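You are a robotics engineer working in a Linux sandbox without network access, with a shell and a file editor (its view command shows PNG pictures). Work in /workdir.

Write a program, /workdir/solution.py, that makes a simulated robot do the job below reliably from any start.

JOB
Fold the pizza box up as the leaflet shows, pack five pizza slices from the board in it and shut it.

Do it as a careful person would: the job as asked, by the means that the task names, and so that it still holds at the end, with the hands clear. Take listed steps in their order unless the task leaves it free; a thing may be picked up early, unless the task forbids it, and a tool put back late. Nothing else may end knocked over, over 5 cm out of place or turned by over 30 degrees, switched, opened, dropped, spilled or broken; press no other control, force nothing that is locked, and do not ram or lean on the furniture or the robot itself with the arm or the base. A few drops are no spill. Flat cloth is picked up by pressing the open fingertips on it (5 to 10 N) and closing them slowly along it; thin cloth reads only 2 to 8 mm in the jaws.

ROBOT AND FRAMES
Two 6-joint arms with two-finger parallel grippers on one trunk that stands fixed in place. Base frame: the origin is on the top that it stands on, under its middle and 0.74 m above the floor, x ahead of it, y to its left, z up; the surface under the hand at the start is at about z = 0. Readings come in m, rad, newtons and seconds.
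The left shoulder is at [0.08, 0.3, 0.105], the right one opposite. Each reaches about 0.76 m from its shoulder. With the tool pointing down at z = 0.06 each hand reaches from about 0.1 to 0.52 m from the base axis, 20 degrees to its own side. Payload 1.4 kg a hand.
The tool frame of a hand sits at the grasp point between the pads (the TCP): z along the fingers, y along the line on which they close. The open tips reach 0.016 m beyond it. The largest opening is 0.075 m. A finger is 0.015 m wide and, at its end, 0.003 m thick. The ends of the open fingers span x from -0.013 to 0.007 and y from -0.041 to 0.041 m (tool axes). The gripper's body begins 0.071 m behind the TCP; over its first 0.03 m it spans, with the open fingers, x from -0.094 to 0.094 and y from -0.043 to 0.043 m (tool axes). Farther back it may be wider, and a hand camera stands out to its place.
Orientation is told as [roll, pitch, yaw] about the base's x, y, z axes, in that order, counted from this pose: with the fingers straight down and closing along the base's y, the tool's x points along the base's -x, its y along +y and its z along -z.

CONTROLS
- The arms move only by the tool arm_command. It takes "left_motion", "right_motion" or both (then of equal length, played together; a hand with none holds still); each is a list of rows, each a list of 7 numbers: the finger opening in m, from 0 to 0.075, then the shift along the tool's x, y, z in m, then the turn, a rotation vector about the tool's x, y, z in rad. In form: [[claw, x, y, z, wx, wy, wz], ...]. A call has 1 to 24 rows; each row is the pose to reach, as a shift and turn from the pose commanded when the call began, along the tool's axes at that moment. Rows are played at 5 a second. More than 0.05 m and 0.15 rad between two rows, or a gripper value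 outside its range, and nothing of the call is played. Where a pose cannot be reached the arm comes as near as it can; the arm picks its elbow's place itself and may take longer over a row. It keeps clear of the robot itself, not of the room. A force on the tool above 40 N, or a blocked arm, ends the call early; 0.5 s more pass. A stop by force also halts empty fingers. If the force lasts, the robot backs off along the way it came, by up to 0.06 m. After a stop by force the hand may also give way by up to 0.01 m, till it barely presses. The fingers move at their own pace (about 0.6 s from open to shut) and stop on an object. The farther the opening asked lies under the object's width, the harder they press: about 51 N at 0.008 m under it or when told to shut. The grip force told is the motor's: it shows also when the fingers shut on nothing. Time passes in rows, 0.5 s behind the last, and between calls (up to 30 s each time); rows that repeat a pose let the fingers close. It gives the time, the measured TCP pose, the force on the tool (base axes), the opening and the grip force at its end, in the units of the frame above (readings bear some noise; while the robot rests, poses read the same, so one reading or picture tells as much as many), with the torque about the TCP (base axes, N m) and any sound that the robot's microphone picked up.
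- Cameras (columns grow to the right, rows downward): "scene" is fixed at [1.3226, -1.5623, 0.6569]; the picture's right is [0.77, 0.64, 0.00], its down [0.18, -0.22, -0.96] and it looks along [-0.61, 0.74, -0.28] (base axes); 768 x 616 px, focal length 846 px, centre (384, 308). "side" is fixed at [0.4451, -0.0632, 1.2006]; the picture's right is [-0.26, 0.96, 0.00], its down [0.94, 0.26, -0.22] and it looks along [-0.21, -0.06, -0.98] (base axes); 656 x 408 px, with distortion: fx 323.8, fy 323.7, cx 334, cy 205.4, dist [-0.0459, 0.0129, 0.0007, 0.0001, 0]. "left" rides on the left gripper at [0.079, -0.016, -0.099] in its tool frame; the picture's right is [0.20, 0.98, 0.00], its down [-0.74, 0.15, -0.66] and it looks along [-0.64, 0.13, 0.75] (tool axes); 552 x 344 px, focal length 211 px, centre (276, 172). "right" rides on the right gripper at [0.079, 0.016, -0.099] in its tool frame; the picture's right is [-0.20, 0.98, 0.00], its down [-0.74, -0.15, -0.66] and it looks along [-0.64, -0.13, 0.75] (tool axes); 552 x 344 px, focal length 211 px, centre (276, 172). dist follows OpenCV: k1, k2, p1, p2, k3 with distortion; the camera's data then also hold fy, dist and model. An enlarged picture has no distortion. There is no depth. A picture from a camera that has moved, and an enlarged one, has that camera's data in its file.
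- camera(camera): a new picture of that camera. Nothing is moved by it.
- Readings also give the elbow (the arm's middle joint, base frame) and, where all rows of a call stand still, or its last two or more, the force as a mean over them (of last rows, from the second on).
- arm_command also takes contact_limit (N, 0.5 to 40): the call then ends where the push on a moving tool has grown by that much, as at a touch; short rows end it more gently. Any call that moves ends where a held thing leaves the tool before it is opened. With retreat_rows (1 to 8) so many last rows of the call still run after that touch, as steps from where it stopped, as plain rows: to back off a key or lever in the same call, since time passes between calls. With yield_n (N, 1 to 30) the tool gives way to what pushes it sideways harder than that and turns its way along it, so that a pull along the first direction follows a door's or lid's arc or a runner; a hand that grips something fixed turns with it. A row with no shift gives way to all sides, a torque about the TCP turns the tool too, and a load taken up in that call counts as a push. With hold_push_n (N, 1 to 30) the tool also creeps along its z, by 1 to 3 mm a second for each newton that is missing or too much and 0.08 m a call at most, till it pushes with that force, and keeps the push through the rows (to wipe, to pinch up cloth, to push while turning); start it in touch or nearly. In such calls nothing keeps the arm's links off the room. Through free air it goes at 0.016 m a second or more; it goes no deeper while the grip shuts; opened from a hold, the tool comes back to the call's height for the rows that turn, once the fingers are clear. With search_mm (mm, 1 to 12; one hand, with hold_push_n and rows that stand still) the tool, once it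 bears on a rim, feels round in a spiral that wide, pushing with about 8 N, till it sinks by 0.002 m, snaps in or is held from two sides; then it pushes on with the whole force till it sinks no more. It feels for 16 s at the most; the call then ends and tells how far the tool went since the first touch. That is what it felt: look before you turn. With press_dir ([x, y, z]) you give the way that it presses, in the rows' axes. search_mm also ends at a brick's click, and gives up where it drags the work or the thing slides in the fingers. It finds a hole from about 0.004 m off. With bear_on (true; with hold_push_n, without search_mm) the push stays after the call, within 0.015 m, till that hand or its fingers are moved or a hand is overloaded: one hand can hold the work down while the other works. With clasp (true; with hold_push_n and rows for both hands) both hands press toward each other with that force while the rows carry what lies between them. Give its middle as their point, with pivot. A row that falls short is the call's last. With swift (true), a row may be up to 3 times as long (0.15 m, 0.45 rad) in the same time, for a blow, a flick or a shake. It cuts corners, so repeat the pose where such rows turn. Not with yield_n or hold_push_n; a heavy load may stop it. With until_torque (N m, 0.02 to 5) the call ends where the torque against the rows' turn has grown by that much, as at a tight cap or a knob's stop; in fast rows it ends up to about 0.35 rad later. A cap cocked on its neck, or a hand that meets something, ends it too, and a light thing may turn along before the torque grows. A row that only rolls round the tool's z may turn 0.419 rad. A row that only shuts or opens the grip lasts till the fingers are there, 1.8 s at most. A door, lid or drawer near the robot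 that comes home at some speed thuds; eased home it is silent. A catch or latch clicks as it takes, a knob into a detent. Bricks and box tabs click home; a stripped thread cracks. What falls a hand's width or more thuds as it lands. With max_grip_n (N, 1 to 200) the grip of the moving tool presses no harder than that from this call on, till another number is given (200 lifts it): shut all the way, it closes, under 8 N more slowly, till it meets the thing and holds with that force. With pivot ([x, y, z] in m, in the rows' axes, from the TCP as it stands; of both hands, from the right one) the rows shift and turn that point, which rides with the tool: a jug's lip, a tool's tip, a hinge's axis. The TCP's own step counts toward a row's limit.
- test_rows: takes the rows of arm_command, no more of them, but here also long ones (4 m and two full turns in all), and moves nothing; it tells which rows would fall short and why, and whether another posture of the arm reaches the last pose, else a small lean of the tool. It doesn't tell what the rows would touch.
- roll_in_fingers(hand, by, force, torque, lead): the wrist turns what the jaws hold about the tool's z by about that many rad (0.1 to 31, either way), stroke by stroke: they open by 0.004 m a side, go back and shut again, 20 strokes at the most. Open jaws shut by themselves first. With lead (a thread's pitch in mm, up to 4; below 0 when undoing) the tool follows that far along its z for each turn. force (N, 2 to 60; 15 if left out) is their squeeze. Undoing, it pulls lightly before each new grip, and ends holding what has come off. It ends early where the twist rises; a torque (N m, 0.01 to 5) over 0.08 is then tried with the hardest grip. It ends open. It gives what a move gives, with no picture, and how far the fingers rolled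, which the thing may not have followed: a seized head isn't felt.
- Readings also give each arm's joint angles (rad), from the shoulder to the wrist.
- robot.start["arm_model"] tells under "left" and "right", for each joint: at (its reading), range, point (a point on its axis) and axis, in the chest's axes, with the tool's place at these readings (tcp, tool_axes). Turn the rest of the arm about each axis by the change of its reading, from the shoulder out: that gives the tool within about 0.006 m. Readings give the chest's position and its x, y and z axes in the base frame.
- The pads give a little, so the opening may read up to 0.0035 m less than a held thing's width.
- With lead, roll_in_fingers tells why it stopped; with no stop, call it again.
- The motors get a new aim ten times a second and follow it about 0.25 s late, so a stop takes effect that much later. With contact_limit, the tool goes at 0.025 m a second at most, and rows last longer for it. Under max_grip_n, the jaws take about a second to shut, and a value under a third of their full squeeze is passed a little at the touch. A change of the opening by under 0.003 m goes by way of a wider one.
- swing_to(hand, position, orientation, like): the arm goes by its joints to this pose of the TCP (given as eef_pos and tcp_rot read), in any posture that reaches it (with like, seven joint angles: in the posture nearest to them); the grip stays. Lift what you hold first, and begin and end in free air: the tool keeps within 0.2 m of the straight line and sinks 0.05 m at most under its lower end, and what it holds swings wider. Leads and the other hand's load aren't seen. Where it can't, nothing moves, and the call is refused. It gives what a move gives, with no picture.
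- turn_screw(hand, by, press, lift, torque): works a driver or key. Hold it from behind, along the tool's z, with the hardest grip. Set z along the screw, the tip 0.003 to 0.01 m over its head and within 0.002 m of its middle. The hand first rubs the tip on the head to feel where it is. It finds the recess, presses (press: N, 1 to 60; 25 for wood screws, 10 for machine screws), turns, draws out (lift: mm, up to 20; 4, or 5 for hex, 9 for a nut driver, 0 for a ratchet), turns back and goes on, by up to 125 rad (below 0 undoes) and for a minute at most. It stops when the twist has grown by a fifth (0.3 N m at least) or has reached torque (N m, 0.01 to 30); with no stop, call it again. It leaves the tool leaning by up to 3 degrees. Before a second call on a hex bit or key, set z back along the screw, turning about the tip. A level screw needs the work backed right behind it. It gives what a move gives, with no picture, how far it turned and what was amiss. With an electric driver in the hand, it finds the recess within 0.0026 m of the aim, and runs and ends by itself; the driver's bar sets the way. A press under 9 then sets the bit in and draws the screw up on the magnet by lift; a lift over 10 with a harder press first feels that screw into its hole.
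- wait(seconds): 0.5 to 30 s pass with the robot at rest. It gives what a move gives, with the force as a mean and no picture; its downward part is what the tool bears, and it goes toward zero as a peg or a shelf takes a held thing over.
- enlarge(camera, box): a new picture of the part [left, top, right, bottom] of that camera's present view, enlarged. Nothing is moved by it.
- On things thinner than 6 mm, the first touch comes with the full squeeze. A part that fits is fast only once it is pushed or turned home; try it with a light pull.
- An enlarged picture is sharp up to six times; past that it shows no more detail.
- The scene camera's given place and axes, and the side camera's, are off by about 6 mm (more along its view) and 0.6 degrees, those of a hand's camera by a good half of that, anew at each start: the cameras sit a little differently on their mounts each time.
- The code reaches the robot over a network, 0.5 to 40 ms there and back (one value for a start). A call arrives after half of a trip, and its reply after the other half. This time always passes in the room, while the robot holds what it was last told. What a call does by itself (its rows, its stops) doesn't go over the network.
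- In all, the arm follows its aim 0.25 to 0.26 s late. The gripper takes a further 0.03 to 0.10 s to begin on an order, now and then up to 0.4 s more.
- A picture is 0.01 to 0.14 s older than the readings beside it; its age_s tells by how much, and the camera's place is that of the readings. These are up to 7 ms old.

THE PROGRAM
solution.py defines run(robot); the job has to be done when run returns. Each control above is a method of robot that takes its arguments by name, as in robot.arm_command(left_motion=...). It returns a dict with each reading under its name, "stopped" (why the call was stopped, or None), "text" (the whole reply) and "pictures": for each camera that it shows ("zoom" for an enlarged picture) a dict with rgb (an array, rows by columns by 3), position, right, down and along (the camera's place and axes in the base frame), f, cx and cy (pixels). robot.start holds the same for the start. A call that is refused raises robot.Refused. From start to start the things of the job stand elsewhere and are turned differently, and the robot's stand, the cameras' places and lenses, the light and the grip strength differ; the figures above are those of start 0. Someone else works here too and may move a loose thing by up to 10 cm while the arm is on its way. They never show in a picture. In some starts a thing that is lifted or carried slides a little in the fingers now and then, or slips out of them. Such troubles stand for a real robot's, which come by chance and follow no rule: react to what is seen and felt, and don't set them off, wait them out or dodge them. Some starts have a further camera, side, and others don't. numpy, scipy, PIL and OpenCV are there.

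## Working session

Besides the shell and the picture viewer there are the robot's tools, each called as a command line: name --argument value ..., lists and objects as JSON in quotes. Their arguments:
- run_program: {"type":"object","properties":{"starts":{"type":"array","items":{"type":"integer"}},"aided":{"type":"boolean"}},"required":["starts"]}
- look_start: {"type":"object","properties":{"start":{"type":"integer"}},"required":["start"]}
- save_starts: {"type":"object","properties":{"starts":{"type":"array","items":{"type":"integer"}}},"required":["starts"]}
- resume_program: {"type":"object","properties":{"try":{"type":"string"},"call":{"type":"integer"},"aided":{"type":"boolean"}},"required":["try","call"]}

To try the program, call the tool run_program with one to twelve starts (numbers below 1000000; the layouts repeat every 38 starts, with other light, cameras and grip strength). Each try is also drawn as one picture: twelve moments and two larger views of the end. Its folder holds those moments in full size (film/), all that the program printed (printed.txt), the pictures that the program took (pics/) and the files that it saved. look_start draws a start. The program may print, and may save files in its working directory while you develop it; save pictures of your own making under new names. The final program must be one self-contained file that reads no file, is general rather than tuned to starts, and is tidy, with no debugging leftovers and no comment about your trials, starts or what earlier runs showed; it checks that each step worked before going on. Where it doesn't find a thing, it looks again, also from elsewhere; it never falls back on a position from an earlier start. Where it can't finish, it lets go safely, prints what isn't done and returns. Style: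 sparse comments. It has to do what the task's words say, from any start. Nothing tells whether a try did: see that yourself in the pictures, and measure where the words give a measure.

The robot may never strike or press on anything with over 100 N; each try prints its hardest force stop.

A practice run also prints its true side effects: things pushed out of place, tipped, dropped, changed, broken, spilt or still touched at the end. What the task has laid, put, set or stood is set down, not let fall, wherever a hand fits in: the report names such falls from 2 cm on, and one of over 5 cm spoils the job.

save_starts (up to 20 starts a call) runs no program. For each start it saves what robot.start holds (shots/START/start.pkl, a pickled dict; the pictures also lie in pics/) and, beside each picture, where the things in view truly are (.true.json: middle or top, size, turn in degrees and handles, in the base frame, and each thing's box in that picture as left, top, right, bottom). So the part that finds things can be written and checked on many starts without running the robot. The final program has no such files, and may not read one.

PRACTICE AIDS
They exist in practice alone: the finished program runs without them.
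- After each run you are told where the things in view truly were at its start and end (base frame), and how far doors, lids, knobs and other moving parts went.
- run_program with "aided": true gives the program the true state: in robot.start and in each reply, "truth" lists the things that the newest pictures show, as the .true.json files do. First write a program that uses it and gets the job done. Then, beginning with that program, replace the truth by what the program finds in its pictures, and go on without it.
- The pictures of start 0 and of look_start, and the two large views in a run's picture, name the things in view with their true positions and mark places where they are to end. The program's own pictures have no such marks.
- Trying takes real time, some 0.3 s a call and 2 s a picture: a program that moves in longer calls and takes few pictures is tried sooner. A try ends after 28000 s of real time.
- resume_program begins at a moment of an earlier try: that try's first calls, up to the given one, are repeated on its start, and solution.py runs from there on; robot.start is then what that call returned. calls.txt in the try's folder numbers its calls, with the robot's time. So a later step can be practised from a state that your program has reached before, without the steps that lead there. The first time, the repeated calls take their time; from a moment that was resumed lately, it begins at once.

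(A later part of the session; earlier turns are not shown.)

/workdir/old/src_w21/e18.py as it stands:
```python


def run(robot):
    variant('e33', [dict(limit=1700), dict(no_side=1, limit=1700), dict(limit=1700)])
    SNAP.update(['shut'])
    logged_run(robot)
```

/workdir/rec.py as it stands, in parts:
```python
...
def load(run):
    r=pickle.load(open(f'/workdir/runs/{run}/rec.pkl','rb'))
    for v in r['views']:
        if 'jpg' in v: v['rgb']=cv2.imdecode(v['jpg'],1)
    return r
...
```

```bash
cd /workdir && cat src/sight.py src/rig.py
```

```text
class Plan:
    """A level raster in a frame's x and y, onto which pictures are laid."""

    def __init__(self, frame, low, high, cell, height=0.0):
        self.frame, self.low, self.cell = frame, vec(*low), cell
        self.xy = np.stack(np.meshgrid(*[np.arange(a, b + cell / 2, cell) for a, b in zip(low, high)], indexing='ij'), -1)
        self.points = apply(frame, np.insert(self.xy, 2, height, 2))

    def lay(self, world, view):
        """The log colours of the cells, and which of them are in sight."""
        uv, depth = view.project(world.eye(view), self.points)
        colour = view.sample(view.log, uv)
        seen = ~np.isnan(colour[..., 0]) & (depth > 0.04) & (view.sample(world.robot_mask(view), uv, 1) == 0)
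        return np.nan_to_num(colour, nan=4.0), seen


    def fall(self, value, seen, blur):
        """The direction in which a value drops from cell to cell, as complex numbers of up to unit size."""
        g = -(ndimage.gaussian_filter(value, 0.7, (1, 0)) + 1j * ndimage.gaussian_filter(value, 0.7, (0, 1)))
        return ndimage.gaussian_filter(g / (np.abs(g) + 0.07) * ndimage.binary_erosion(seen, iterations=2), blur / self.cell)

    def match(self, field, spots, weights, headings):
        """How well a pattern of weights at spots (x + iy) suits the field, for each heading and each cell as its origin."""
        shape = [fft.next_fast_len(n + int(np.abs(spots).max() / self.cell)) for n in field.shape]
        spectrum, out = fft.fft2(field, shape), []
        for spin in np.exp(1j * np.asarray(headings)):
            kernel, p = np.zeros(shape, np.complex64), np.round(spots * spin / self.cell)
            np.add.at(kernel, (p.real.astype(int), p.imag.astype(int)), weights * (spin if np.iscomplexobj(weights) else 1))
            out.append(fft.ifft2(spectrum * fft.fft2(kernel).conj()).real[:field.shape[0], :field.shape[1]])
        return np.array(out)

    def peaks(self, score, headings, apart):
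        """The best places in turn, as score and pose, each this far from those before it."""
        best, which = score.max(0), score.argmax(0)
        while best.max() > -np.inf:
            i = np.unravel_index(best.argmax(), best.shape)
            yield best[i], self.frame @ flat_pose(*self.xy[i], headings[which[i]])
            best[np.linalg.norm(self.xy - self.xy[i], axis=2) < apart] = -np.inf


def warmth(colour):
    return colour[..., 0] - colour[..., 2]


def outline_places(world, views, plan, value, outline, normals, headings):
    """Places where the value drops outward all along this outline."""
    field, count, spots, normals = 0, 1, outline @ (1, 1j), normals @ (1, 1j)
    for view in views:
        colour, seen = plan.lay(world, view)
        weight = 0.5 if view.camera == 'scene' else 1
        field, count = field + weight * plan.fall(value(colour), seen, 0.012 if view.camera in HANDS else 0.008), count + weight * seen
    sides = [np.round(np.angle(normals) / rad(90)) % 4 == k for k in range(4)]
    score = sum(np.sqrt(np.maximum(plan.match(field / count, spots[side], normals[side], headings) / side.sum(), 0) + 0.01) for side in sides)
    return plan.peaks(score, headings, 0.05)


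def blank_places(world, views):
    beyond = MARK_XY + 0.012 * MARK_NORMAL
    rim = ~np.any([inside(panel['outline'], beyond) for panel in PANELS.values()], 0)
    plan, headings = Plan(np.eye(4), (-0.3, -0.9), (0.95, 0.9), 0.008), np.radians(np.arange(0, 360, 4))
    for cameras, count in ((['scene'], 3), (HANDS, 2), (['side'], 1)):
        if group := [view for view in views if view.camera in cameras]:
            places = outline_places(world, group, plan, lambda colour: colour.mean(2), MARK_XY[rim], MARK_NORMAL[rim], headings)
            yield from (T for _, T in itertools.islice(places, count))


def find_blank(world, views):
    """Searches the table for the flat blank, either way round. Tells whether it was found."""
    before = world.state(views)
    for T in blank_places(world, views):
        results = []
        for flip in (0, math.pi):
            world.put_box(T @ about(-0.066 * X, Z, flip), 0.015, 0.05)
            shown = sorted(views, key=lambda view: -np.abs(world.odds(view, world.marks(view))).sum() * (1 + (view.camera not in HANDS)))
            results.append((sum(settle(world, [view])[1] for view in shown[:4]), world.state(views), shown[4:]))
            world.restore(before)
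        merit, state, rest = max(results, key=lambda r: r[0])
        if merit > 200:
            world.restore(state)
            for view in rest:
                settle(world, [view])
            return True
    return False


def find_board(world, views, near):
    """The board, whose middle lies near this point."""
    s = np.linspace(-0.95, 0.95, 40)
    outline = np.array([(k, t)[::d] for d in (1, -1) for k in (1, -1) for t in s])
    plan = Plan(pose((*near[:2], 0)), (-0.34, -0.34), (0.34, 0.34), 0.004, BOARD[2] * 0.7)
    places = outline_places(world, views, plan, warmth, outline * BOARD[:2], np.trunc(outline), np.radians(np.arange(0, 180, 2)))
    return next(T for _, T in places if np.linalg.norm(T[:2, 3] - near[:2]) < 0.16)


def _topping():
    """Spots on and around a slice's top, their yellowness (cheese, sauce, crust, sausage), and how alike all slices are there."""
    x, y = (a.ravel() for a in np.meshgrid(np.arange(-28, 29, 2), np.arange(-62, 63, 2)))
    sausage = np.minimum(np.hypot(x, y + 26), np.hypot(x, y - 8))
    value = np.select([(np.abs(x) > 21) | (np.abs(y) > 53), y > 39, y > 33, sausage < 13.5], [0, 0.15, -0.4, -0.6], 0.28)
    return (x + 1j * y) / 1000, value - value.mean(), np.select([sausage < 9, sausage < 17], [0.3, 0.05], 1)


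SPOTS, TOPPING, ALIKE = _topping()


def yellowness(colour):
    return np.clip(colour @ (-1, 2, -1), -0.7, 0.4)


def slice_fit(view, eye, T):
    """How like a slice the picture is at this place (up to 1), and how much of the place is in sight."""
    uv, depth = view.project(eye, apply(T, np.column_stack([SPOTS.real, SPOTS.imag, 0 * ALIKE + SLICE[2]]))[None])
    colour = view.sample(view.log, uv)[0]
    seen = ~np.isnan(colour[:, 0]) & (depth[0] > 0.03) & (view.sample(view.hidden, uv, 1)[0] == 0)
    if seen.mean() < 0.3:
        return 0, 0
    cov = np.cov(yellowness(colour[seen]) + 0.3 * colour[seen, 1], TOPPING[seen], aweights=ALIKE[seen])
    return cov[0, 1] / np.sqrt((cov[0, 0] + 0.004) * cov[1, 1] + 1e-9), seen.mean()


def find_slices(world, view, near, half, ground):
    """The slices that this view shows lying at this height around a point: worth of the sighting, and pose."""
    plan = Plan(pose((*near[:2], ground)), (-half, -half), (half, half), 0.004, SLICE[2])
    colour, seen = plan.lay(world, view)
    red = ndimage.binary_opening(seen & (yellowness(colour) < -0.25) & (colour[..., 0] - colour[..., 1] > 0.4), np.ones((3, 3)))
    if not red.any():
        return []
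    plan = Plan(plan.frame, plan.xy[red].min(0) - 0.06, plan.xy[red].max(0) + 0.06, 0.004, SLICE[2])
    colour, seen = plan.lay(world, view)
    found, eye, headings = [], world.eye(view), np.radians(np.arange(0, 360, 12))
    for score, T in itertools.islice(plan.peaks(plan.match(yellowness(colour) * seen, SPOTS, TOPPING, headings), headings, 0.036), 10):
        if score < 0.25 * TOPPING @ TOPPING:
            break
        fits = [optimize.minimize(lambda p: -slice_fit(view, eye, T @ flat_pose(*p))[0], start, method='Nelder-Mead',
                                  options=dict(initial_simplex=start + np.diag([0.003, 0.003, 0.08, 0])[:, :3], xatol=0.01, fatol=0.002))
                for start in (vec(0, 0, 0), vec(0, -0.018, math.pi))]
        T = T @ flat_pose(*min(fits, key=lambda fit: fit.fun).x)
        like, seen = slice_fit(view, eye, T)
        if like > 0.5 and seen > 0.5:
            found.append((like * seen, T))
    return distinct(found)


def distinct(sightings):
    kept = []
    for worth, T in sorted(sightings, key=lambda s: -s[0]):
        if all(outside(U, SLICE, T[:3, 3]) > 0.012 for _, U in kept):
            kept.append((worth, T))
    return kept


def find_table(world, views, board):
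    """The rectangle around the robot that is as grey as its top, with the warmer floor outside."""
    plan = Plan(np.eye(4), (-1, -1), (1, 1), 0.008)
    votes, count = np.zeros((2, *plan.xy.shape[:2]))
    near = (np.linalg.norm(plan.xy - (0.1, 0), axis=2) < 0.5)
    for view in views:
        colour, seen = plan.lay(world, view)
        seen &= (np.linalg.norm(plan.xy, axis=2) < 0.9) & (plan.xy[..., 0] > -0.1) & (outside(board, BOARD, plan.xy) > 0.02)
        if (seen & near).sum() > 50:
            warm = ndimage.median_filter(warmth(colour), 3)
            grey = min(0.25, np.percentile(warm[seen & near], 30))
            weight = seen * (0.4 if view.camera == 'scene' else 1)
            votes, count = votes + weight * np.clip((grey + 0.17 - warm) / 0.1, -1, 1), count + weight
    votes = votes / (count + 0.3) + 0.5 * (outside(board, BOARD, plan.xy) < 0.02)
    middle, best = len(votes) // 2, (-np.inf,)
    for yaw in np.radians(np.arange(-45, 45, 1.5)):
        at = (plan.xy @ turn(Z, yaw)[:2, :2].T - plan.low) / plan.cell
        turned = ndimage.map_coordinates(votes, np.moveaxis(at, 2, 0), order=1)
        edges = np.array([[middle - 12, middle + 12]] * 2)
        for axis in (1, 0) * 3:
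            sums = np.cumsum(np.moveaxis(turned, axis, 0)[:, slice(*edges[1 - axis])].sum(1) + 0.01)
            edges[axis] = np.argmin(sums[:middle - 10]) + 1, middle + 11 + np.argmax(sums[middle + 10:])
        best = max(best, (turned[slice(*edges[0]), slice(*edges[1])].sum(), yaw, (edges - 0.5) * plan.cell - 1), key=lambda b: b[0])
    _, yaw, edges = best
    return flat_pose(0, 0, yaw) @ pose((*edges.mean(1), 0)), np.diff(edges)[:, 0] / 2


CHAINS = [('front', 'rim', 'inner'), ('back', 'lid')] + [(name,) for name in FOLDS if name[-1] in '+-' or name == 'flap']


def fold_cases(names):
    if len(names) == 1:
        return np.radians(np.arange(-1.5, 120, 1.5))[:, None]
    if len(names) == 2:
        return np.radians([(back, lid) for back in range(0, 97, 6) for lid in range(-6, 102, 2)])
    loose = [(front, rim, curl - rim) for front in range(0, 95, 3) for curl in range(0, 128, 4) for rim in [min(curl, 25 + curl / 5)]]
    return np.radians(loose + [[LOCKED[name] for name in names]])


def settle(world, views, known=NAMES):
    """Fits the box to the views, leaving out those that don't agree with it. Gives the ones that do, and their merit."""
    before = world.state(views)
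    while views:
        world.fit(views, known)
        merit = [world.merit(view, known) for view in views]
        if min(merit) > 0:
            return views, sum(merit)
        world.restore(before)
        views = [view for view, m in zip(views, merit) if m > min(merit)]
    return [], 0


def best_of(world, views, attempts):
    """Tries each of these: a shift of the box, how far it may be off, and the panels to go by. Keeps the best fit."""
    before, results = world.state(views), []
    for move, shift, known in attempts:
        world.x[:3] += move
        world.loosen(shift, 4 * shift)
        results.append((*settle(world, views, known), world.state(views)))
        world.restore(before)
    good, merit, state = max(results, key=lambda r: r[1])
    if good:
        world.restore(state)
    return good, merit


ROUND_ABOUT = [vec(0.07 * math.cos(a), 0.07 * math.sin(a), 0) for a in np.radians(np.arange(0, 360, 60))] + [0.3 * Z, -0.3 * Z]


def study(world, views, likely, doubtful, wide=False):
    """Finds the box in the views and reads the doubtful folds, given sets of likely angles.
    Gives how sure each chain of folds is, or None if the box wasn't found."""
    chains = [names for names in CHAINS if set(names) & set(doubtful)]
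    known = [name for name in NAMES if name not in branch(*sum(chains, ()))]
    good, merit = best_of(world, views, [(0, 0.008, known)])
    if merit < 80 or len(good) < len(views):
        good, merit = best_of(world, views, [(0, 0.008 * (not good), known), (0, 0.008, NAMES), (0, 0.025, known)])
    for moves, choices in (([0], (NAMES, lying(world.folds()))), (ROUND_ABOUT * wide, (known,)), (ROUND_ABOUT * wide, (NAMES,))):
        if moves and not good:
            good = best_of(world, views, [(move, 0.03, panels) for move in moves for panels in choices])[0]
    if not good:
        return None
    odds, sure = dict(zip(NAMES, world.agreement(good, known))), {}
    todo = [names for names in CHAINS if names in chains or sum(odds[name] for name in names) < -12]
    for k, names in enumerate(todo):
        if names[0] in LOCKED and locked(world.folds()) and not (names == CHAINS[0] and names in chains):
            continue
        cases, before = fold_cases(names), world.state()
        off = np.min([np.abs(np.cumsum(cases - [folds[name] for name in names], 1)).max(1) for folds in likely], 0)
        unread = branch(*sum((later for later in todo[k + 1:] if later in chains), ()))
        sure[names] = world.read(good, names, cases, -np.minimum(off / 0.2, 5), [name for name in NAMES if name not in unread])
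        world.scores[names] = world.last
        if names not in chains and sure[names] < 0.9:
            world.restore(before)
        if locked(world.folds()):
            world.latch()
    if todo:
        world.fit(good)
    return sure


STIFFNESS = vec(200, 220, 220, 13.2, 11, 10)
OPEN = 0.075


class Snag(Exception):
    """A move that did not go as planned."""


class Overload(Snag):
    """A move that was stopped by force."""


def other(hand):
    return HANDS[1 - HANDS.index(hand)]


def tip_pose(point, R, side=0.0):
    """The tool pose that puts the fingertips' middle (or the spot `side` along the tool's y) at the point."""
    return pose(point - R @ vec(0, side, TIP), R)


class Step:
    """One aim of a hand: true tool pose, opening asked, a force to exert at a point, and the opening expected."""

    def __init__(self, T, jaw, force=(0, 0, 0), at=None, span=None):
        self.T, self.jaw, self.span = T, jaw, jaw if span is None else span
        self.at = apply(T, (0, 0, TIP)) if at is None else at
        self.wrench = np.r_[force, np.cross(self.at - T[:3, 3], force)]

    def placed(self, frame, vigour=1.0):
        return Step(frame @ self.T, self.jaw, vigour * frame[:3, :3] @ self.wrench[:3], apply(frame, self.at), self.span)


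class Rig:
    """Moves the hands in true coordinates, allowing for the arms' errors and softness."""

    def __init__(self, robot):
        self.robot, self.now = robot, robot.start
        self.lenses = {name: View(name, picture, None) for name, picture in robot.start['pictures'].items()}
        self.fixed = [name for name in self.lenses if name not in HANDS]
        self.world = World(robot.start)
        self.command, self.aim, self.synced = {}, {}, {}
        self.carrying, self.clicks = None, 0
        for hand in HANDS:
            self.rebase(hand, min(OPEN, self.now[hand + '_width']))

    def call(self, name, **args):
        reply = getattr(self.robot, name)(**args)
        if 'left_eef_pos' in reply:
            self.clicks += sum(line.count('click') for line in reply['text'].splitlines() if line.startswith('heard'))
            self.now = reply
        return reply

    def tool(self, hand):
        return self.world.tool(hand, self.now)

    def width(self, hand):
        return self.now[hand + '_width']

    def posture(self, hand, T=None):
        return self.world.chain[hand].joints([self.aim[hand].T if T is None else T])[0][0]

    def balls(self, hand):
        return arm_balls(self.world.chain[hand], self.posture(hand), self.width(hand))

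    def rebase(self, hand, jaw):
        self.command[hand], self.aim[hand], self.synced[hand] = read_pose(self.now, hand), Step(self.tool(hand), jaw), False

    def motor_poses(self, hand, steps):
        chain = self.world.chain[hand]
        out = []
        for step, q in zip(steps, self.world.motor_joints(hand, [s.T for s in steps])):
            if step.wrench.any():
                q = q + chain.jacobian(q).T @ step.wrench / STIFFNESS
            out.append(chain.forward(np.clip(q, chain.range[:, 0] + 0.03, chain.range[:, 1] - 0.03)))
        return out

    def between(self, hand, steps, pace, twist):
        """Fills in rows between the steps, so that none is longer than pace (m) and twist (rad)."""
        out, a = [], self.aim[hand]
        for b in steps:
            jaw = a.jaw if abs(b.jaw - a.jaw) < 0.0032 and b.jaw > 0 else b.jaw
            d, angle = gap(a.T, b.T)
            n = max(1, math.ceil(max(d / pace, angle / twist, np.abs(b.wrench - a.wrench)[:3].max() / 5) - 0.01))
            for s in np.arange(1, n + 1) / n:
                out.append(Step(blend(a.T, b.T, s), jaw))
                out[-1].wrench = a.wrench + s * (b.wrench - a.wrench)
            a = out[-1]
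        return out

    def move(self, hand, *steps, pace=0.03, twist=0.145, rest=0, **options):
        rows = self.between(hand, steps, pace, twist)
        rows += rows[-1:] * rest
        todo = list(zip(self.motor_poses(hand, rows), rows))
        while todo:
            part, last = [], self.command[hand]
            while todo and len(part) < 24:
                T, row = todo[0]
                d, angle = gap(last, T)
                n = math.ceil(max(d / 0.049, angle / 0.149))
                last = blend(last, T, 1 / n) if n > 1 else todo.pop(0)[0]
                part.append((last, row))
            shifts = [inv(self.command[hand]) @ T for T, _ in part]
            motion = [[float(np.clip(row.jaw, 0, OPEN)), *D[:3, 3].tolist(), *rotvec(D[:3, :3]).tolist()]
                      for D, (_, row) in zip(shifts, part)]
            reply = self.call('arm_command', **{hand + '_motion': motion}, **options)
            self.command[hand], self.aim[hand] = part[-1]
            slip = re.search(r'row (\d+).*held thing left', reply['stopped'] or '')
            if slip and self.carrying != hand:
                todo = part[int(slip[1]):] + todo
                self.command = {h: read_pose(self.now, h) for h in HANDS}
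            elif reply['stopped'] or any('out of reach' in key for key in reply):
                for h in HANDS if reply['stopped'] else [hand]:
                    self.rebase(h, self.aim[h].jaw)
                raise (Overload if 'force' in (reply['stopped'] or '') else Snag)(reply['stopped'] or 'out of reach')

    def swing(self, hand, T):
        M = self.motor_poses(hand, [Step(T, 0)])[0]
        like = np.insert(self.posture(hand, M), 2, 0).tolist()
        orientation = Rotation.from_matrix(M[:3, :3] @ DOWN).as_euler('xyz').tolist()
        try:
            reply = self.call('swing_to', hand=hand, position=M[:3, 3].tolist(), orientation=orientation, like=like)
        except self.robot.Refused:
            return
        if reply['stopped']:
            self.rebase(hand, self.aim[hand].jaw)
            raise Snag(reply['stopped'])
        self.command[hand], self.aim[hand], self.synced[hand] = M, Step(T, self.aim[hand].jaw), True

    def feel(self, hand, step, spot, height, stay=0):
        """Touches down with this spot of the tool on something of known height. Gives the error that remains."""
        self.move(hand, Step(shifted(step.T, 0.006 * Z), step.jaw), rest=1)
        free = self.now[hand + '_force'][2]
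        for dz in np.arange(0, -0.022, -0.003):
            self.move(hand, Step(shifted(step.T, dz * Z), step.jaw, -7 * Z), pace=0.004, rest=1)
            push = self.now[hand + '_force'][2] - free
            if push > 3.5:
                break
        else:
            raise Snag('nothing under the finger')
        height -= 0.00015 * push
        self.world.felt(hand, self.now, spot, height, 0.0007)
        here = self.tool(hand)
        self.aim[hand] = Step(here, step.jaw, -7 * Z)
        for force in (11, 15, 19, 22, 25):
            if self.now[hand + '_force'][2] - free < stay:
                self.move(hand, Step(here, step.jaw, -force * Z), rest=1)
        return apply(here, spot)[2] - height

    def view(self, camera, around=None, half=0.3):
        if around is None:
            return View(camera, self.call('camera', camera=camera)['pictures'][camera], self.now)
        whole = self.lenses[camera]
        centre, depth = whole.project(self.world.eye(whole), np.asarray(around, float))
        size = np.minimum(whole.size, whole.size / whole.size[0] * 2 * half * whole.f / depth)
        corner = np.clip(centre - size / 2, 0, whole.size - size)
        box = [int(a) for a in (*corner, *(corner + size))]
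        return View(camera, self.call('enlarge', camera=camera, box=box)['pictures']['zoom'], self.now)
```

```bash
cd /workdir && sed -n 270,300p src/plan.py; cat src/e18.py; cat seg.sh; ls -d runs/052* 2>/dev/null | head -3; ls | head -80
```

```text
            self.move(hand, Step(near, jaw), Step(T, 0), rest=5, max_grip_n=40)
            if self.width(hand) < 0.0008:
                raise Snag('no wall in the fingers')
        elif how == 'stop':
            self.move(hand, Step(near, 0), Step(T, 0), pace=0.015, rest=1)
        else:
            self.feel(hand, Step(T, jaw), (0, 0, TIP), THICK, 15)

    def picks(self, piece, far=False):
        """For each hand and pitch of the tool, the best way to pick this slice: cost, slice and tool pose.
        With far, also slanted grips that are only good for a short move."""
        box = self.world.box()
        slabs = [TABLE_SLAB] + [slab for slab in self.site.slabs() if slab[0] is not piece]
        if piece[2, 3] < 0.006:
            slabs += card_slabs(box, self.world.folds()) + [(box @ flat_pose(0, v, math.pi / 2), SLICE * (-1, -1, 0), SLICE)
                                                            for _, v in BERTHS[:self.packed]]
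        others, out = Space(slabs, POST_BALLS), {}
        options = slice_grips(far)
        Ts = piece @ np.array([T for _, _, T in options])
        for hand in HANDS:
            q, room = self.world.reach(hand, Ts)
            room = np.minimum(room, self.world.reach(hand, pose((0.035 if far else 0.05) * Z) @ Ts)[1] + 0.03)
            for i in np.nonzero(room > 0.06)[0]:
                cost, pitch = options[i][0] + 4 * max(0, 0.25 - room[i]), options[i][1]
                if cost < out.get((hand, pitch), [9])[0] and others.clearance(arm_balls(self.world.chain[hand], q[i], 0.064)).min() > 0.002:
                    out[hand, pitch] = (cost, piece, Ts[i])
        best = min([cost for cost, _, _ in out.values()], default=0)
        return {key: pick for key, pick in out.items() if pick[0] < best + 1.5 + 3 * far}

    def fetch(self, hand, piece, T, lift=0.05):
        """Picks the slice up. Gives its shape in the tool's frame, as balls."""


@hook(Hands, 'drag')
def _(old, self, hand, grip, places, free):
    log('   to', hand[0], 'floor' * int(on_floor(grip)), ints(places[-1] * [1e3, 1e3, 57.3]))
    return old(self, hand, grip, places, free)


@hook(Packer, 'work')
def _(old, self):
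    if OPT.get('floor'):
        jobs = self.jobs()
        self.move_box(jobs, ready_jobs(jobs))
    old(self)


def run(robot):
    variant('e35', [dict(limit=1600), dict(no_side=1, limit=1600), dict(limit=1600, floor=1)])
    SNAP.update(['shut'])
    logged_run(robot)
#!/bin/bash
# seg.sh run pattern [nth]
awk -v p="$2" -v k="${3:-1}" '/^#/{f=0; if (index($0,p)) {n++; if (n==k) f=1}} f' runs/$1/log.txt | grep -v "TEXT" | sed -E 's/ cpu [0-9.]+//; s/stopped: stopped in //; s/the force on the tool passed its limit//; s/\(the readings.*//' | grep -v '^SNAG stopped' | cut -c1-130
runs/052_start58
runs/052_start59
runs/052_start60
__pycache__
a.txt
b.txt
base.py
brief.py
build.sh
e1.txt
e2.txt
e_1.py
e_2.py
e_3.py
ed.py
edit48.py
edit48b.py
edit51.py
edit52.py
f0.txt
f1.txt
f10.txt
f11.txt
f12.txt
f13.txt
f14.txt
f15.txt
f16.txt
f17.txt
f18.txt
f19.txt
f2.txt
f23.txt
f27.txt
f3.txt
f4.txt
f5.txt
f6.txt
f7.txt
f8.txt
f9.txt
fail0.pkl
fail0a.pkl
fail10.pkl
fail10a.pkl
fail11a.pkl
fail12.pkl
fail12a.pkl
fail13.pkl
fail13a.pkl
fail14a.pkl
fail15.pkl
fail15a.pkl
fail16a.pkl
fail17.pkl
fail18.pkl
fail18a.pkl
fail19.pkl
fail19a.pkl
fail1a.pkl
fail2.pkl
fail23a.pkl
fail27.pkl
fail27a.pkl
fail2a.pkl
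fail3.pkl
fail3a.pkl
fail4.pkl
fail4a.pkl
fail5a.pkl
fail6a.pkl
fail7a.pkl
fail8.pkl
fail8a.pkl
fail9.pkl
fail9a.pkl
fake.py
fit_a.pkl
fk.sh
fs.sh
last.sh
log.txt
mont.py
```

```bash
cd /workdir && cat src/dev.py
```

```text
import pickle, time, traceback
T0 = time.time()
LOG = open('log.txt', 'w')
np.set_printoptions(suppress=True, precision=1, linewidth=200)
SHORT = {'front wall': 'front', 'wall top': 'rim', 'inner wall': 'inner', 'back wall': 'back', 'lid': 'lid', 'lid flap': 'flap',
         'left side': 'side-', 'right side': 'side+', 'left front ear': 'ear-', 'right front ear': 'ear+',
         'left back ear': 'heel-', 'right back ear': 'heel+', 'left lid wing': 'wing-', 'right lid wing': 'wing+'}
TRUTH = dict(folds={}, seen=set(), box=None, slices=[], board=None)
RECORD, VIEWS, SHOWN, SAID, COUNT, FRESH, SNAP = [], [], {}, set(), [0], set(), set()


def log(*a):
    print(*a, file=LOG, flush=True)


def ints(a):
    return ','.join(f'{x:.0f}' for x in a)


def note(reply):
    if not reply.get('truth'):
        return
    TRUTH['seen'], TRUTH['slices'] = set(), []
    for t in reply['truth']:
        n = t['name'].replace('pizza box ', '')
        if n in SHORT:
            TRUTH['folds'][SHORT[n]] = t['now']; TRUTH['seen'].add(SHORT[n]); FRESH.add(SHORT[n])
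        elif n == 'pizza box':
            TRUTH['box'] = t
        elif n == 'pizza slice':
            TRUTH['slices'].append(t)
        elif n == 'board':
            TRUTH['board'] = t


def hook(cls, name):
    def wrapper(f):
        old = getattr(cls, name)
        setattr(cls, name, lambda self, *a, **k: f(old, self, *a, **k))
    return wrapper


@hook(Rig, 'call')
def _(old, self, name, **args):
    if self.now['time'] > OPT.get('limit', 9999) and not OPT.get('over'):
        OPT['over'] = 1
        raise Stuck('OUT OF TIME')
    r = old(self, name, **args)
    COUNT[0] += 1
    note(r)
    if 'left_eef_pos' in r:
        RECORD.append(dict(name=name, args=args, reply={k: v for k, v in r.items() if k not in ('pictures', 'text')}))
    if r.get('stopped'):
        log('   stopped:', r['stopped'][:110])
    for line in r['text'].split('\n'):
        if line.strip() and not line.startswith(('time', 'left_', 'right_', 'chest', 'truth', 'left joints allow', 'right joints allow')) and name not in ('camera', 'enlarge') and line[:40] not in SAID:
            log('   TEXT', line[:250])
            if 'short' not in line and 'sound' not in line and 'click' not in line and 'heard' not in line:
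                SAID.add(line[:40])
    return r


def true_box():
    b = TRUTH['box']
    return flat_pose(b['centre'][0], b['centre'][1], rad(b['yaw'] - 90))


def true_slice(t):
    return pose(vec(*t['centre']) - 0.01 * Z, turn(Z, rad(t['yaw'])))


def box_error(w):
    if not TRUTH['box']:
        return ''
    return 'err ' + ints([*(w.x[:2] - true_box()[:2, 3]) * 1e3, deg(wrap(w.x[2] - yaw_of(true_box())))])


def show(g, h, tag=''):
    b = TRUTH['box']
    T = g.tool(h); B = g.world.box()
    w = g.now[h + '_width']
    e = np.degrees(rotvec(T[:3, :3] @ g.aim[h].T[:3, :3].T))
    ang = ' '.join(f"{k}={v:.0f}" for k, v in sorted(TRUTH['folds'].items()) if abs(v - SHOWN.get(k, 0)) > 1.5)
    SHOWN.update({k: v for k, v in TRUTH['folds'].items() if abs(v - SHOWN.get(k, 0)) > 1.5})
    box = f" box={ints(vec(*b['centre']) * 1000)} {b['yaw'] - 90:.0f} t{b['tilt']}" if b else ''
    log(f"{tag} {h[0]} tip={ints(apply(inv(B) @ T, (0, 0, TIP)) * 1000)} w={w * 1000:.0f} e={ints(e)} F={ints(g.now[h + '_force'])} g={g.now[h + '_gripper_force']:.0f}" + (box if box != SHOWN.get('box') else '') + ' ' + ang)
    SHOWN['box'] = box


@hook(Rig, 'view')
def _(old, self, camera, around=None, half=0.3):
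    v = old(self, camera, around, half)
    VIEWS.append(dict(camera=camera, jpg=cv2.imencode('.jpg', v.rgb, [cv2.IMWRITE_JPEG_QUALITY, 96, cv2.IMWRITE_JPEG_SAMPLING_FACTOR, cv2.IMWRITE_JPEG_SAMPLING_FACTOR_444])[1], f=v.f, centre=v.centre, told=v.told, call=COUNT[0], job=getattr(self, 'job_name', ('survey', '')),
                      reply={k: a for k, a in self.now.items() if k not in ('pictures', 'text')}, x=self.world.x.copy(), P=self.world.P.copy(),
                      truth=pickle.loads(pickle.dumps(TRUTH)), site=dict(vars(self.site)), packed=self.packed))
    return v


@hook(Hands, 'play')
def _(old, self, hand, move, box, vigour):
    old(self, hand, move, box, vigour)
    if isinstance(move, Until):
        return
    show(self, other(hand) if move.aside else hand, ' ')
    if self.job_name[0] in SNAP:
        self.view('scene', box[:3, 3] + 0.04 * Z, 0.25)


@hook(Hands, 'take_hold')
def _(old, self, hand, *a):
    old(self, hand, *a)
    show(self, hand, '  hold')


@hook(Packer, 'attempt')
def _(old, self, job, hand, way, *a):
    self.job_name = job.name
    log(f'# {job.name} {hand} cost {way.cost:.1f} call {COUNT[0]} t={self.now["time"]:.0f} cpu {time.process_time():.0f}')
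    old(self, job, hand, way, *a)


@hook(Packer, 'move_box')
def _(old, self, jobs, ready):
    self.job_name = ('drag', 'box')
    log(f'# {self.job_name} for {ready[0].name} call {COUNT[0]} t={self.now["time"]:.0f} cpu {time.process_time():.0f}')
    old(self, jobs, ready)


_snag = Snag.__init__
Snag.__init__ = lambda self, *a: (log('SNAG', *a), _snag(self, *a))[1]
_study = study


def study(w, views, likely, doubtful, wide=False):
    sure = _study(w, views, likely, doubtful, wide)
    log('   study', ''.join(v.camera[:2] for v in views), 'LOST' if sure is None else ' '.join(f'{n[0]}:{deg(w.fold(n[0])):.0f}/{s:.2f}' for n, s in sure.items()))
    return sure


@hook(Watcher, 'look')
def _(old, self, hand, likely, doubtful):
    FRESH.clear()
    old(self, hand, likely, doubtful)
    w, a = self.world, self.angles()
    ang = ' '.join(f"{k}={v:.0f}" for k, v in sorted(a.items()) if abs(v - SHOWN.get('e' + k, 0)) > 2.5)
    SHOWN.update({'e' + k: v for k, v in a.items() if abs(v - SHOWN.get('e' + k, 0)) > 2.5})
    bad = ' '.join(f"{k}:{a[k]:.0f}~{TRUTH['folds'][k]:.0f}" for k in sorted(FRESH) if abs(a[k] - TRUTH['folds'][k]) > (15 if k in ('rim', 'inner') else 6))
    log('   look', ints(w.x[:3] * [1e3, 1e3, 57.3]), box_error(w), '->', ang, 'WRONG ' + bad if bad else '')


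_best_of, MERITS = best_of, []


def best_of(*a):
    out = _best_of(*a)
    MERITS.append(round(out[1]))
    return out


@hook(Watcher, 'sees_lid')
def _(old, self, *a):
    shut = old(self, *a)
    log('   sees_shut', shut, MERITS[-2:], 'lid', ints([deg(self.world.fold(n)) for n in ('back', 'lid')]), 'true', [round(TRUTH['folds'].get(n, 0)) for n in ('back', 'lid', 'flap')], box_error(self.world))
    return shut


@hook(Watcher, 'follow_box')
def _(old, self):
    B = self.world.box()
    old(self)
    D = inv(B) @ self.world.box()
    log('   follow', MERITS[-1], 'moved', ints([*D[:2, 3] * 1e3, deg(yaw_of(D))]), 'lid', ints([deg(self.world.fold(n)) for n in ('back', 'lid', 'flap')]), box_error(self.world))


@hook(Watcher, 'check_box')
def _(old, self, hand):
    x, n = self.world.x.copy(), COUNT[0]
    box = old(self, hand)
    log('   check', COUNT[0] - n, 'moved', ints((self.world.x - x)[:3] * [1e3, 1e3, 57.3]), box_error(self.world))
    return box


@hook(Watcher, 'find_pizza')
def _(old, self, *a):
    n = COUNT[0]
    old(self, *a)
    b = TRUTH['board']
    log('   pizza', len(self.site.slices), 'calls', COUNT[0] - n, 'board', ints(self.site.board[:2, 3] * 1e3), b and 'err ' + ints((self.site.board[:2, 3] - b['centre'][:2]) * 1e3), [round(T[2, 3] * 1e3) for T in self.site.slices])


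@hook(Watcher, 'slices_in_box')
def _(old, self, view):
    found = old(self, view)
    B = inv(self.world.box())
    log('   in box', [ints([*(B @ T)[:2, 3] * 1e3, deg(yaw_of(B @ T)) % 180]) for _, T in found],
        [ints([*apply(inv(true_box()), t['centre']) * 1e3, (t['yaw'] - TRUTH['box']['yaw'] + 90) % 180]) for t in TRUTH['slices']
         if np.abs(apply(inv(true_box()), t['centre'])[:2] / (0.09, 0.135)).max() <= 1])
    return found


def _plain(o):
    if isinstance(o, dict):
        return {k: _plain(v) for k, v in o.items()}
    if isinstance(o, (list, tuple)):
        return (list if isinstance(o, list) else tuple)(_plain(v) for v in o)
    return o


def variant(tag, options):
    import os
    for i in range(99):
        try:
            os.close(os.open(f'/tmp/variant_{tag}_{i}', os.O_CREAT | os.O_EXCL))
            break
        except FileExistsError:
            pass
    OPT.update(options[i % len(options)])
    log('variant', i, OPT, os.getcwd())


@hook(Packer, '__init__')
def _(old, self, robot):
    old(self, robot)
    if OPT.get('no_side'):
        self.fixed = ['scene']
        robot.start['pictures'].pop('side', None)


@hook(Packer, 'work')
def _(old, self):
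    try:
        old(self)
        log('DONE')
    except Stuck as e:
        log('STUCK', e)
        raise


_run = run


def logged_run(robot):
    note(robot.start)
    try:
        _run(robot)
    except Exception:
        log(traceback.format_exc())
        raise
    finally:
        pickle.dump(_plain(dict(views=VIEWS, record=RECORD, start=dict(robot.start))), open('rec.pkl', 'wb'))
        log(f'real {time.time() - T0:.0f} sim {RECORD[-1]["reply"]["time"]:.0f} cpu {time.process_time():.0f}')
```

```bash
cd /workdir && grep -n "sees_shut\|follow\|^# ('shut\|look \|SNAG\|study\|variant" runs/052_start89/log.txt | awk '/shut/{f=1} f' | cut -c1-170 | head -50; echo; grep -h "sees_shut\|follow" runs/052_start{58,59,61,62,63}/log.txt | cut -c1-150
```

```text
374:# ('shut', 'lid') right cost 0.3 call 511 t=924 cpu 101
382:   follow 487 moved 6,1,-1 lid 88,59,84 err 4,0,-0
395:   sees_shut False [100, 175] lid 87,72 true [87, 89, 90] err 5,-0,-0
396:SNAG the card does not yield
397:   study risc back:86/1.00 flap:87/0.04 heel+:88/0.00 heel-:84/0.00
398:   study riscri back:100/1.00 flap:91/0.15 heel+:88/0.00 heel-:83/0.00
399:   study riscriri back:102/1.00 flap:64/0.29 heel+:86/0.12 heel-:86/0.36
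400:   study riscririle back:98/1.00 flap:91/0.00 heel+:88/0.00 heel-:90/0.00
401:   look 293,-199,84 err 4,-10,0 -> back=98 flap=91 heel-=90 lid=78 WRONG back:98~87 lid:78~89
402:# ('shut', 'lid') right cost 0.5 call 571 t=997 cpu 116
404:SNAG the box is not where it was
405:   study risc back:60/0.00 flap:15/0.34 heel-:90/0.00
406:   study riscri back:48/0.00 flap:64/1.00
407:   study riscriri back:79/0.00 flap:88/0.00 heel-:88/0.73
408:   study riscririle back:84/0.00 flap:78/0.00 heel-:88/0.31
409:   look 292,-203,82 err 5,0,-1 -> back=84 flap=78 lid=26 WRONG back:84~50 lid:26~50
410:# ('shut', 'lid') right cost 1.1 call 593 t=1042 cpu 129
412:SNAG the box is not where it was
413:   study risc back:96/0.00 flap:78/0.00 heel+:88/0.18 heel-:88/0.71
414:   study riscri back:60/0.00 flap:106/1.00 heel-:88/0.00
415:   study riscrile back:49/0.90 flap:82/0.00 heel-:88/0.05
416:   study riscrileri back:57/0.00 flap:60/0.00 heel-:88/0.00
417:   look 291,-209,81 err 5,-1,-1 -> back=57 flap=60 lid=50 WRONG back:57~43 flap:60~82
421:   study risc 
422:   look 428,-247,80 err 3,-3,-0 -> back=46 heel-=87 lid=46 wing-=90 
423:# ('shut', 'lid') right cost 0.9 call 622 t=1106 cpu 148
431:SNAG stopped in row 6 (right hand): the force on the tool passed its limit at 43 N (the readings are from after the stop); the commanded pose is now the measured one
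432:   study risc back:91/0.00 flap:108/1.00 heel+:88/0.00 heel-:87/0.00
433:   study riscri back:43/0.00 flap:59/0.00 heel+:88/0.00
434:   study riscriri back:43/0.00 flap:58/0.00
435:   study riscririri back:41/0.00 flap:45/0.00
436:   look 441,-250,84 err 5,-1,-1 -> back=41 flap=45 inner=94 lid=39 WRONG flap:45~82
437:# ('shut', 'lid') right cost 1.2 call 647 t=1149 cpu 160
445:   follow 357 moved 36,-7,5 lid 80,64,46 err 4,-1,-0
458:   sees_shut False [0, 242] lid 85,73 true [87, 90, 89] err 5,-3,-0
459:SNAG the card does not yield
460:   study risc back:86/1.00 flap:54/0.12 heel+:88/0.00 heel-:86/0.03
461:   study riscri back:87/1.00 flap:55/0.11 heel+:88/0.00 heel-:86/0.03
462:   study riscriri back:87/1.00 flap:57/0.02 heel+:88/0.01 heel-:85/0.03
463:   study riscririle back:86/1.00 flap:58/0.03 heel+:88/0.01 heel-:85/0.03
464:   look 452,-211,89 err 5,-1,-0 -> back=86 flap=58 lid=90 WRONG flap:58~89
465:# ('shut', 'lid') right cost 0.6 call 706 t=1213 cpu 173
473:   follow 134 moved -5,-0,-0 lid 101,76,58 err 5,-5,-0
486:   sees_shut False [0, 410] lid 85,73 true [88, 94, 86] err 5,-5,-0
487:SNAG the card does not yield
488:   study risc back:95/0.48 flap:55/1.00
489:   study riscri back:95/1.00 flap:54/1.00
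490:   look 452,-219,88 err 5,-9,-1 -> back=95 flap=54 heel+=85 lid=88 WRONG back:95~88 flap:54~86 lid:88~94
495:SNAG stopped in row 3 (right hand): the force on the tool passed its limit at 52 N (the readings are from after the stop); the commanded pose is now the measured one
496:   study ri 

   follow 577 moved 6,2,-2 lid 89,59,74 err -6,-1,0
   sees_shut True [311, 823] lid 88,91 true [87, 90, 89] err -6,-1,1
   sees_shut True [315, 905] lid 88,93 true [88, 92, 87] err -6,-1,0
   sees_shut True [0, 981] lid 87,93 true [88, 92, 87] err -6,-1,0
   follow 467 moved 5,1,-0 lid 87,61,75 err 1,1,0
   sees_shut True [352, 861] lid 88,90 true [87, 90, 89] err 0,-0,0
   sees_shut True [255, 1145] lid 88,93 true [87, 93, 87] err 0,-0,0
   sees_shut True [71, 1210] lid 88,92 true [87, 93, 87] err 0,-0,0
   follow 505 moved 9,3,-1 lid 86,62,75 err 1,2,0
   sees_shut True [232, 796] lid 88,91 true [87, 91, 88] err 1,1,-0
   sees_shut True [270, 1294] lid 88,92 true [87, 93, 87] err 1,1,0
   sees_shut True [0, 1284] lid 88,92 true [87, 93, 87] err 1,1,0
   follow 533 moved 13,3,-1 lid 87,59,71 err 7,-3,-0
   sees_shut True [276, 1059] lid 88,90 true [87, 90, 89] err 7,-4,-0
   sees_shut True [230, 1313] lid 89,91 true [87, 92, 87] err 6,-4,-0
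   sees_shut True [31, 1359] lid 89,91 true [87, 92, 87] err 6,-4,-0grep: runs/052_start63/log.txt: No such file or directory
```

```bash
cd /workdir && ./seg.sh 052_start60 "# ('lock" 1; ./seg.sh 052_start60 "# ('lock" 2;  ./seg.sh 052_start60 "# ('raise', 'front" 2; ls runs | grep ^052
```

```text
# ('lock', 'front') left cost 1.7 call 250 t=429
  hold r tip=-30,-127,24 w=2 e=-0,0,0 F=1,2,0 g=54 box=326,-239,2 74 t0 side-=88
   check 1 moved -0,-4,1 err -1,-3,1
  l tip=215,74,33 w=56 e=0,0,-1 F=1,-1,2 g=0 box=325,-239,2 74 t0 
  l tip=74,67,83 w=56 e=-5,0,-1 F=-0,5,-2 g=0 box=323,-243,2 76 t0 ear+=88 ear-=89 front=84 inner=6 rim=49 side+=81
  l tip=57,69,56 w=56 e=-3,1,-0 F=1,2,4 g=0 ear+=98 front=90 inner=13 rim=71 side+=86
  l tip=57,69,42 w=56 e=-2,1,-0 F=1,4,3 g=0 ear+=94 rim=89 side+=89
  l tip=60,72,19 w=46 e=0,1,-0 F=1,0,5 g=33 box=324,-242,2 75 t0 ear+=89 front=84 inner=98 rim=32 side+=87
   row 5 (left hand): the held thing left the tool; the commanded pose is now the measured one
  l tip=65,72,10 w=29 e=-1,1,1 F=0,-1,-1 g=1 box=323,-243,2 76 t0 front=89 inner=109 rim=49
  l tip=70,74,11 w=8 e=-2,1,2 F=-2,8,-2 g=54 box=323,-245,2 76 t1 inner=120 rim=59
  l tip=71,72,11 w=8 e=-1,1,-1 F=0,6,-2 g=54 box=323,-245,4 75 t1 inner=117 rim=63
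  l tip=71,76,4 w=9 e=-1,2,-1 F=-1,5,3 g=11 box=321,-244,2 75 t0 rim=64
  l tip=70,74,10 w=9 e=-1,2,-0 F=-1,5,-2 g=27 box=323,-246,5 75 t1 rim=62
   row 9 (left hand): the held thing left the tool; the commanded pose is now the measured one
  l tip=70,76,3 w=11 e=-1,2,0 F=-0,2,6 g=7 box=322,-247,2 75 t0 inner=112 rim=65
  l tip=73,77,3 w=8 e=-0,2,-0 F=-1,3,8 g=54 box=322,-245,3 75 t1 inner=116
  l tip=72,76,4 w=9 e=-0,2,-0 F=0,4,4 g=12 box=322,-245,2 75 t1 
SNAG the card does not yield
   study lesc front:50/1.00 side+:84/1.00 ear+:90/0.00 side-:82/1.00 ear-:87/0.99
   study lescle front:50/1.00 side+:84/1.00 ear+:90/0.00 side-:82/1.00 ear-:87/0.97
   study lesclele front:50/1.00 side+:84/1.00 ear+:90/0.00 side-:82/1.00 ear-:87/0.98
   study lescleleri front:51/1.00 side+:83/1.00 ear+:93/0.08 side-:82/1.00 ear-:87/1.00
   look 316,-244,76 err -2,2,0 -> ear+=93 front=51 inner=59 rim=44 WRONG ear+:93~84
# ('lock', 'front') left cost 1.7 call 286 t=518
  hold r tip=-30,-127,23 w=2 e=-0,1,-0 F=-3,2,-0 g=54 box=316,-245,2 76 t0 ear+=84 ear-=86 front=52 inner=67 rim=35 side+=84
   check 1 moved 0,1,0 err -1,2,1
  l tip=119,73,71 w=56 e=0,1,-1 F=1,-0,2 g=0 box=317,-245,2 76 t0 
  l tip=91,86,43 w=55 e=3,3,-3 F=-1,14,16 g=0 box=323,-272,2 85 t0 ear+=96 ear-=88 front=39 inner=72 rim=54 side+=89 side-=92
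  l tip=74,83,26 w=50 e=3,3,-1 F=-0,3,3 g=0 box=321,-261,2 81 t0 ear+=112 ear-=106 front=29 inner=103 rim=58 side+=84 side-=90
  l tip=74,84,26 w=50 e=3,3,-1 F=-1,3,2 g=0 
   row 7 (left hand): the held thing left the tool; the commanded pose is now the measured one
  l tip=79,82,20 w=40 e=5,2,-1 F=0,3,0 g=0 box=321,-263,2 81 t0 ear+=104 ear-=91 front=27 inner=110 rim=67
  l tip=83,82,18 w=29 e=3,2,0 F=-3,4,15 g=22 box=322,-264,2 81 t0 ear+=85 ear-=89 inner=114 rim=70
  l tip=85,80,24 w=19 e=2,1,2 F=-4,6,22 g=53 box=321,-264,2 81 t0 front=34 inner=121 rim=62
  l tip=85,78,23 w=16 e=0,1,3 F=-2,9,21 g=54 box=324,-267,2 81 t1 inner=125 rim=58
   row 4 (left hand): the held thing left the tool; the commanded pose is now the measured one
  l tip=81,77,7 w=0 e=1,2,-1 F=-1,8,16 g=27 box=327,-270,2 82 t1 ear-=86 front=1 inner=118 rim=65 side+=82 side-=92
  l tip=54,70,10 w=0 e=-6,2,-0 F=-1,5,-0 g=27 box=324,-259,2 79 t0 ear+=114 front=14 inner=68 rim=33 side+=78
  l tip=58,74,2 w=0 e=-4,3,-0 F=-1,3,10 g=27 box=324,-260,2 79 t0 
  l tip=58,74,2 w=0 e=-4,3,-1 F=-1,4,11 g=27 box=324,-261,2 79 t0 ear+=112
  l tip=59,75,3 w=0 e=-4,3,-1 F=0,3,7 g=27 box=324,-260,2 79 t0 
SNAG the card does not yield
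   study lesc front:15/1.00 side+:75/1.00 ear+:85/1.00 side-:82/1.00 ear-:86/1.00
   look 322,-258,79 err -2,1,0 -> ear+=85 front=15 heel+=85 inner=52 rim=46 side+=75 WRONG inner:52~68
# ('raise', 'front') left cost 0.0 call 310 t=583
  hold r tip=-4,-3,1 w=0 e=-0,-0,0 F=3,-2,17 g=38 box=324,-259,2 79 t0 ear+=84 heel+=85 side+=74 side-=82
   check 1 moved -2,-0,-0 err -3,1,0
  l tip=130,75,43 w=0 e=1,0,-0 F=0,0,0 g=42 
  l tip=62,69,61 w=0 e=-5,-0,-1 F=-3,3,-0 g=42 front=25 rim=35
  l tip=32,69,50 w=0 e=-5,-0,-1 F=-2,3,0 g=41 
  l tip=126,66,84 w=0 e=-0,-1,1 F=-1,-1,-1 g=41 ear+=72 front=14 inner=55 rim=24
   study lesc front:14/0.97
   look 322,-258,79 err -2,1,0 -> inner=37 rim=39 WRONG ear+:85~72 inner:37~55 rim:39~24
052_start58
052_start59
052_start60
052_start61
052_start62
052_start64
052_start65
052_start80
052_start84
052_start89
052_start91
052_start94
```

```bash
cd /workdir && cat state.py; cat t_s23.py | head -30; cat rec.py | head -40; python3 - <<'E'
import pickle
d=pickle.load(open('runs/052_start89/rec.pkl','rb'))
print([(v['call'],v['camera']) for v in d['views'] if 520<v['call']<575])
E
```

```text
"""Rebuilds the packer's state at a recorded view."""
import pickle, sys, time
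for f in 'geom kin card body world space rig ops site plan jobs sight packer'.split():
    exec(compile(open(f'/workdir/src/{f}.py').read(), f'src/{f}.py', 'exec'))
np.set_printoptions(suppress=True, precision=1, linewidth=200)
class Bot:
    class Refused(Exception): pass
def state(run, call, R=None):
    R = R or pickle.load(open(f'/workdir/runs/{run}/rec.pkl', 'rb'))
    v = [v for v in R['views'] if v['call'] <= call][-1]
    b = Bot(); b.start = R['start']
    p = Packer(b)
    p.world.x, p.world.P = v['x'].copy(), v['P'].copy()
    vars(p.site).update(v['site']); p.packed = v['packed']
    p.now = v['reply']
    for h in HANDS: p.rebase(h, p.width(h))
    p.latched = locked(p.world.folds()); p.R, p.v = R, v
    return p
exec(open('state.py').read())
p=state('049_start23',291)
print(p.world.x[:3]*[1e3,1e3,57.3], {k:round(v) for k,v in p.angles().items()})
print('board',p.site.board[:2,3]*1e3,deg(yaw_of(p.site.board)),'table',p.site.table[:2,3]*1e3,deg(yaw_of(p.site.table)),p.site.half*1e3)
p.cramped[('lock','front')]=int(sys.argv[1])
jobs=p.jobs(); job=jobs[0]; print(job.name,len(job.ways),len(job.grips), len(job.holds))
print('footing',p.footing(p.world.x[None,:3],p.world.folds())*1e3)
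here=p.world.x[None,:3]
grips=p.drag_grips(job.angles,here); print([(g[1][:3,3]*1e3,p.can_drag(g,here).ravel()) for g in grips])
p.here=p.world.box()
for hand in HANDS:
    print(hand,sum(p.sweep(hand,job,w,p.here) is not None for w in job.ways))
old=p.choose
def ch(j,b):
    r=old(j,b); print('choose',b[:2,3]*1e3,round(deg(yaw_of(b))),bool(r),[sum(p.sweep(h,job,w,b) is not None for w in job.ways) for h in HANDS]); return r
p.choose=ch
p.drag=lambda *a: print('drag',a[0],a[2][-1])
try: p.relocate(jobs,[job])
except Snag as e: print(e)
import sys,pickle,cv2,numpy as np
def load(run):
    r=pickle.load(open(f'/workdir/runs/{run}/rec.pkl','rb'))
    for v in r['views']:
        if 'jpg' in v: v['rgb']=cv2.imdecode(v['jpg'],1)
    return r
if __name__=='__main__':
    r=load(sys.argv[1]); a,b=int(sys.argv[2]),int(sys.argv[3]); cam=sys.argv[4] if len(sys.argv)>4 else 'scene'
    cols=int(sys.argv[5]) if len(sys.argv)>5 else 3
    W=1440//cols
    t=[]
    for v in r['views']:
        if a<=v['call']<=b and (cam=='all' or v['camera']==cam or (cam=='hand' and v['camera'] in('left','right'))):
            im=cv2.resize(v['rgb'],(W,int(W*0.75)),interpolation=cv2.INTER_AREA).copy(); cv2.putText(im,f"{v['call']} {v['job']}",(4,16),0,0.5,(255,255,0),1); t.append(im)
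    while len(t)%cols: t.append(t[0]*0)
    cv2.imwrite('/workdir/pics/m.png',np.vstack([np.hstack(t[i:i+cols]) for i in range(0,len(t),cols)])[...,::-1])
[(522, 'scene'), (524, 'scene'), (526, 'scene'), (528, 'left'), (529, 'right'), (530, 'scene'), (531, 'scene'), (533, 'scene'), (535, 'scene'), (537, 'scene'), (539, 'scene'), (541, 'scene'), (543, 'scene'), (545, 'scene'), (547, 'scene'), (549, 'scene'), (551, 'scene'), (553, 'scene'), (554, 'left'), (555, 'right'), (556, 'scene'), (561, 'right'), (562, 'scene'), (565, 'right'), (567, 'right'), (571, 'left')]
```

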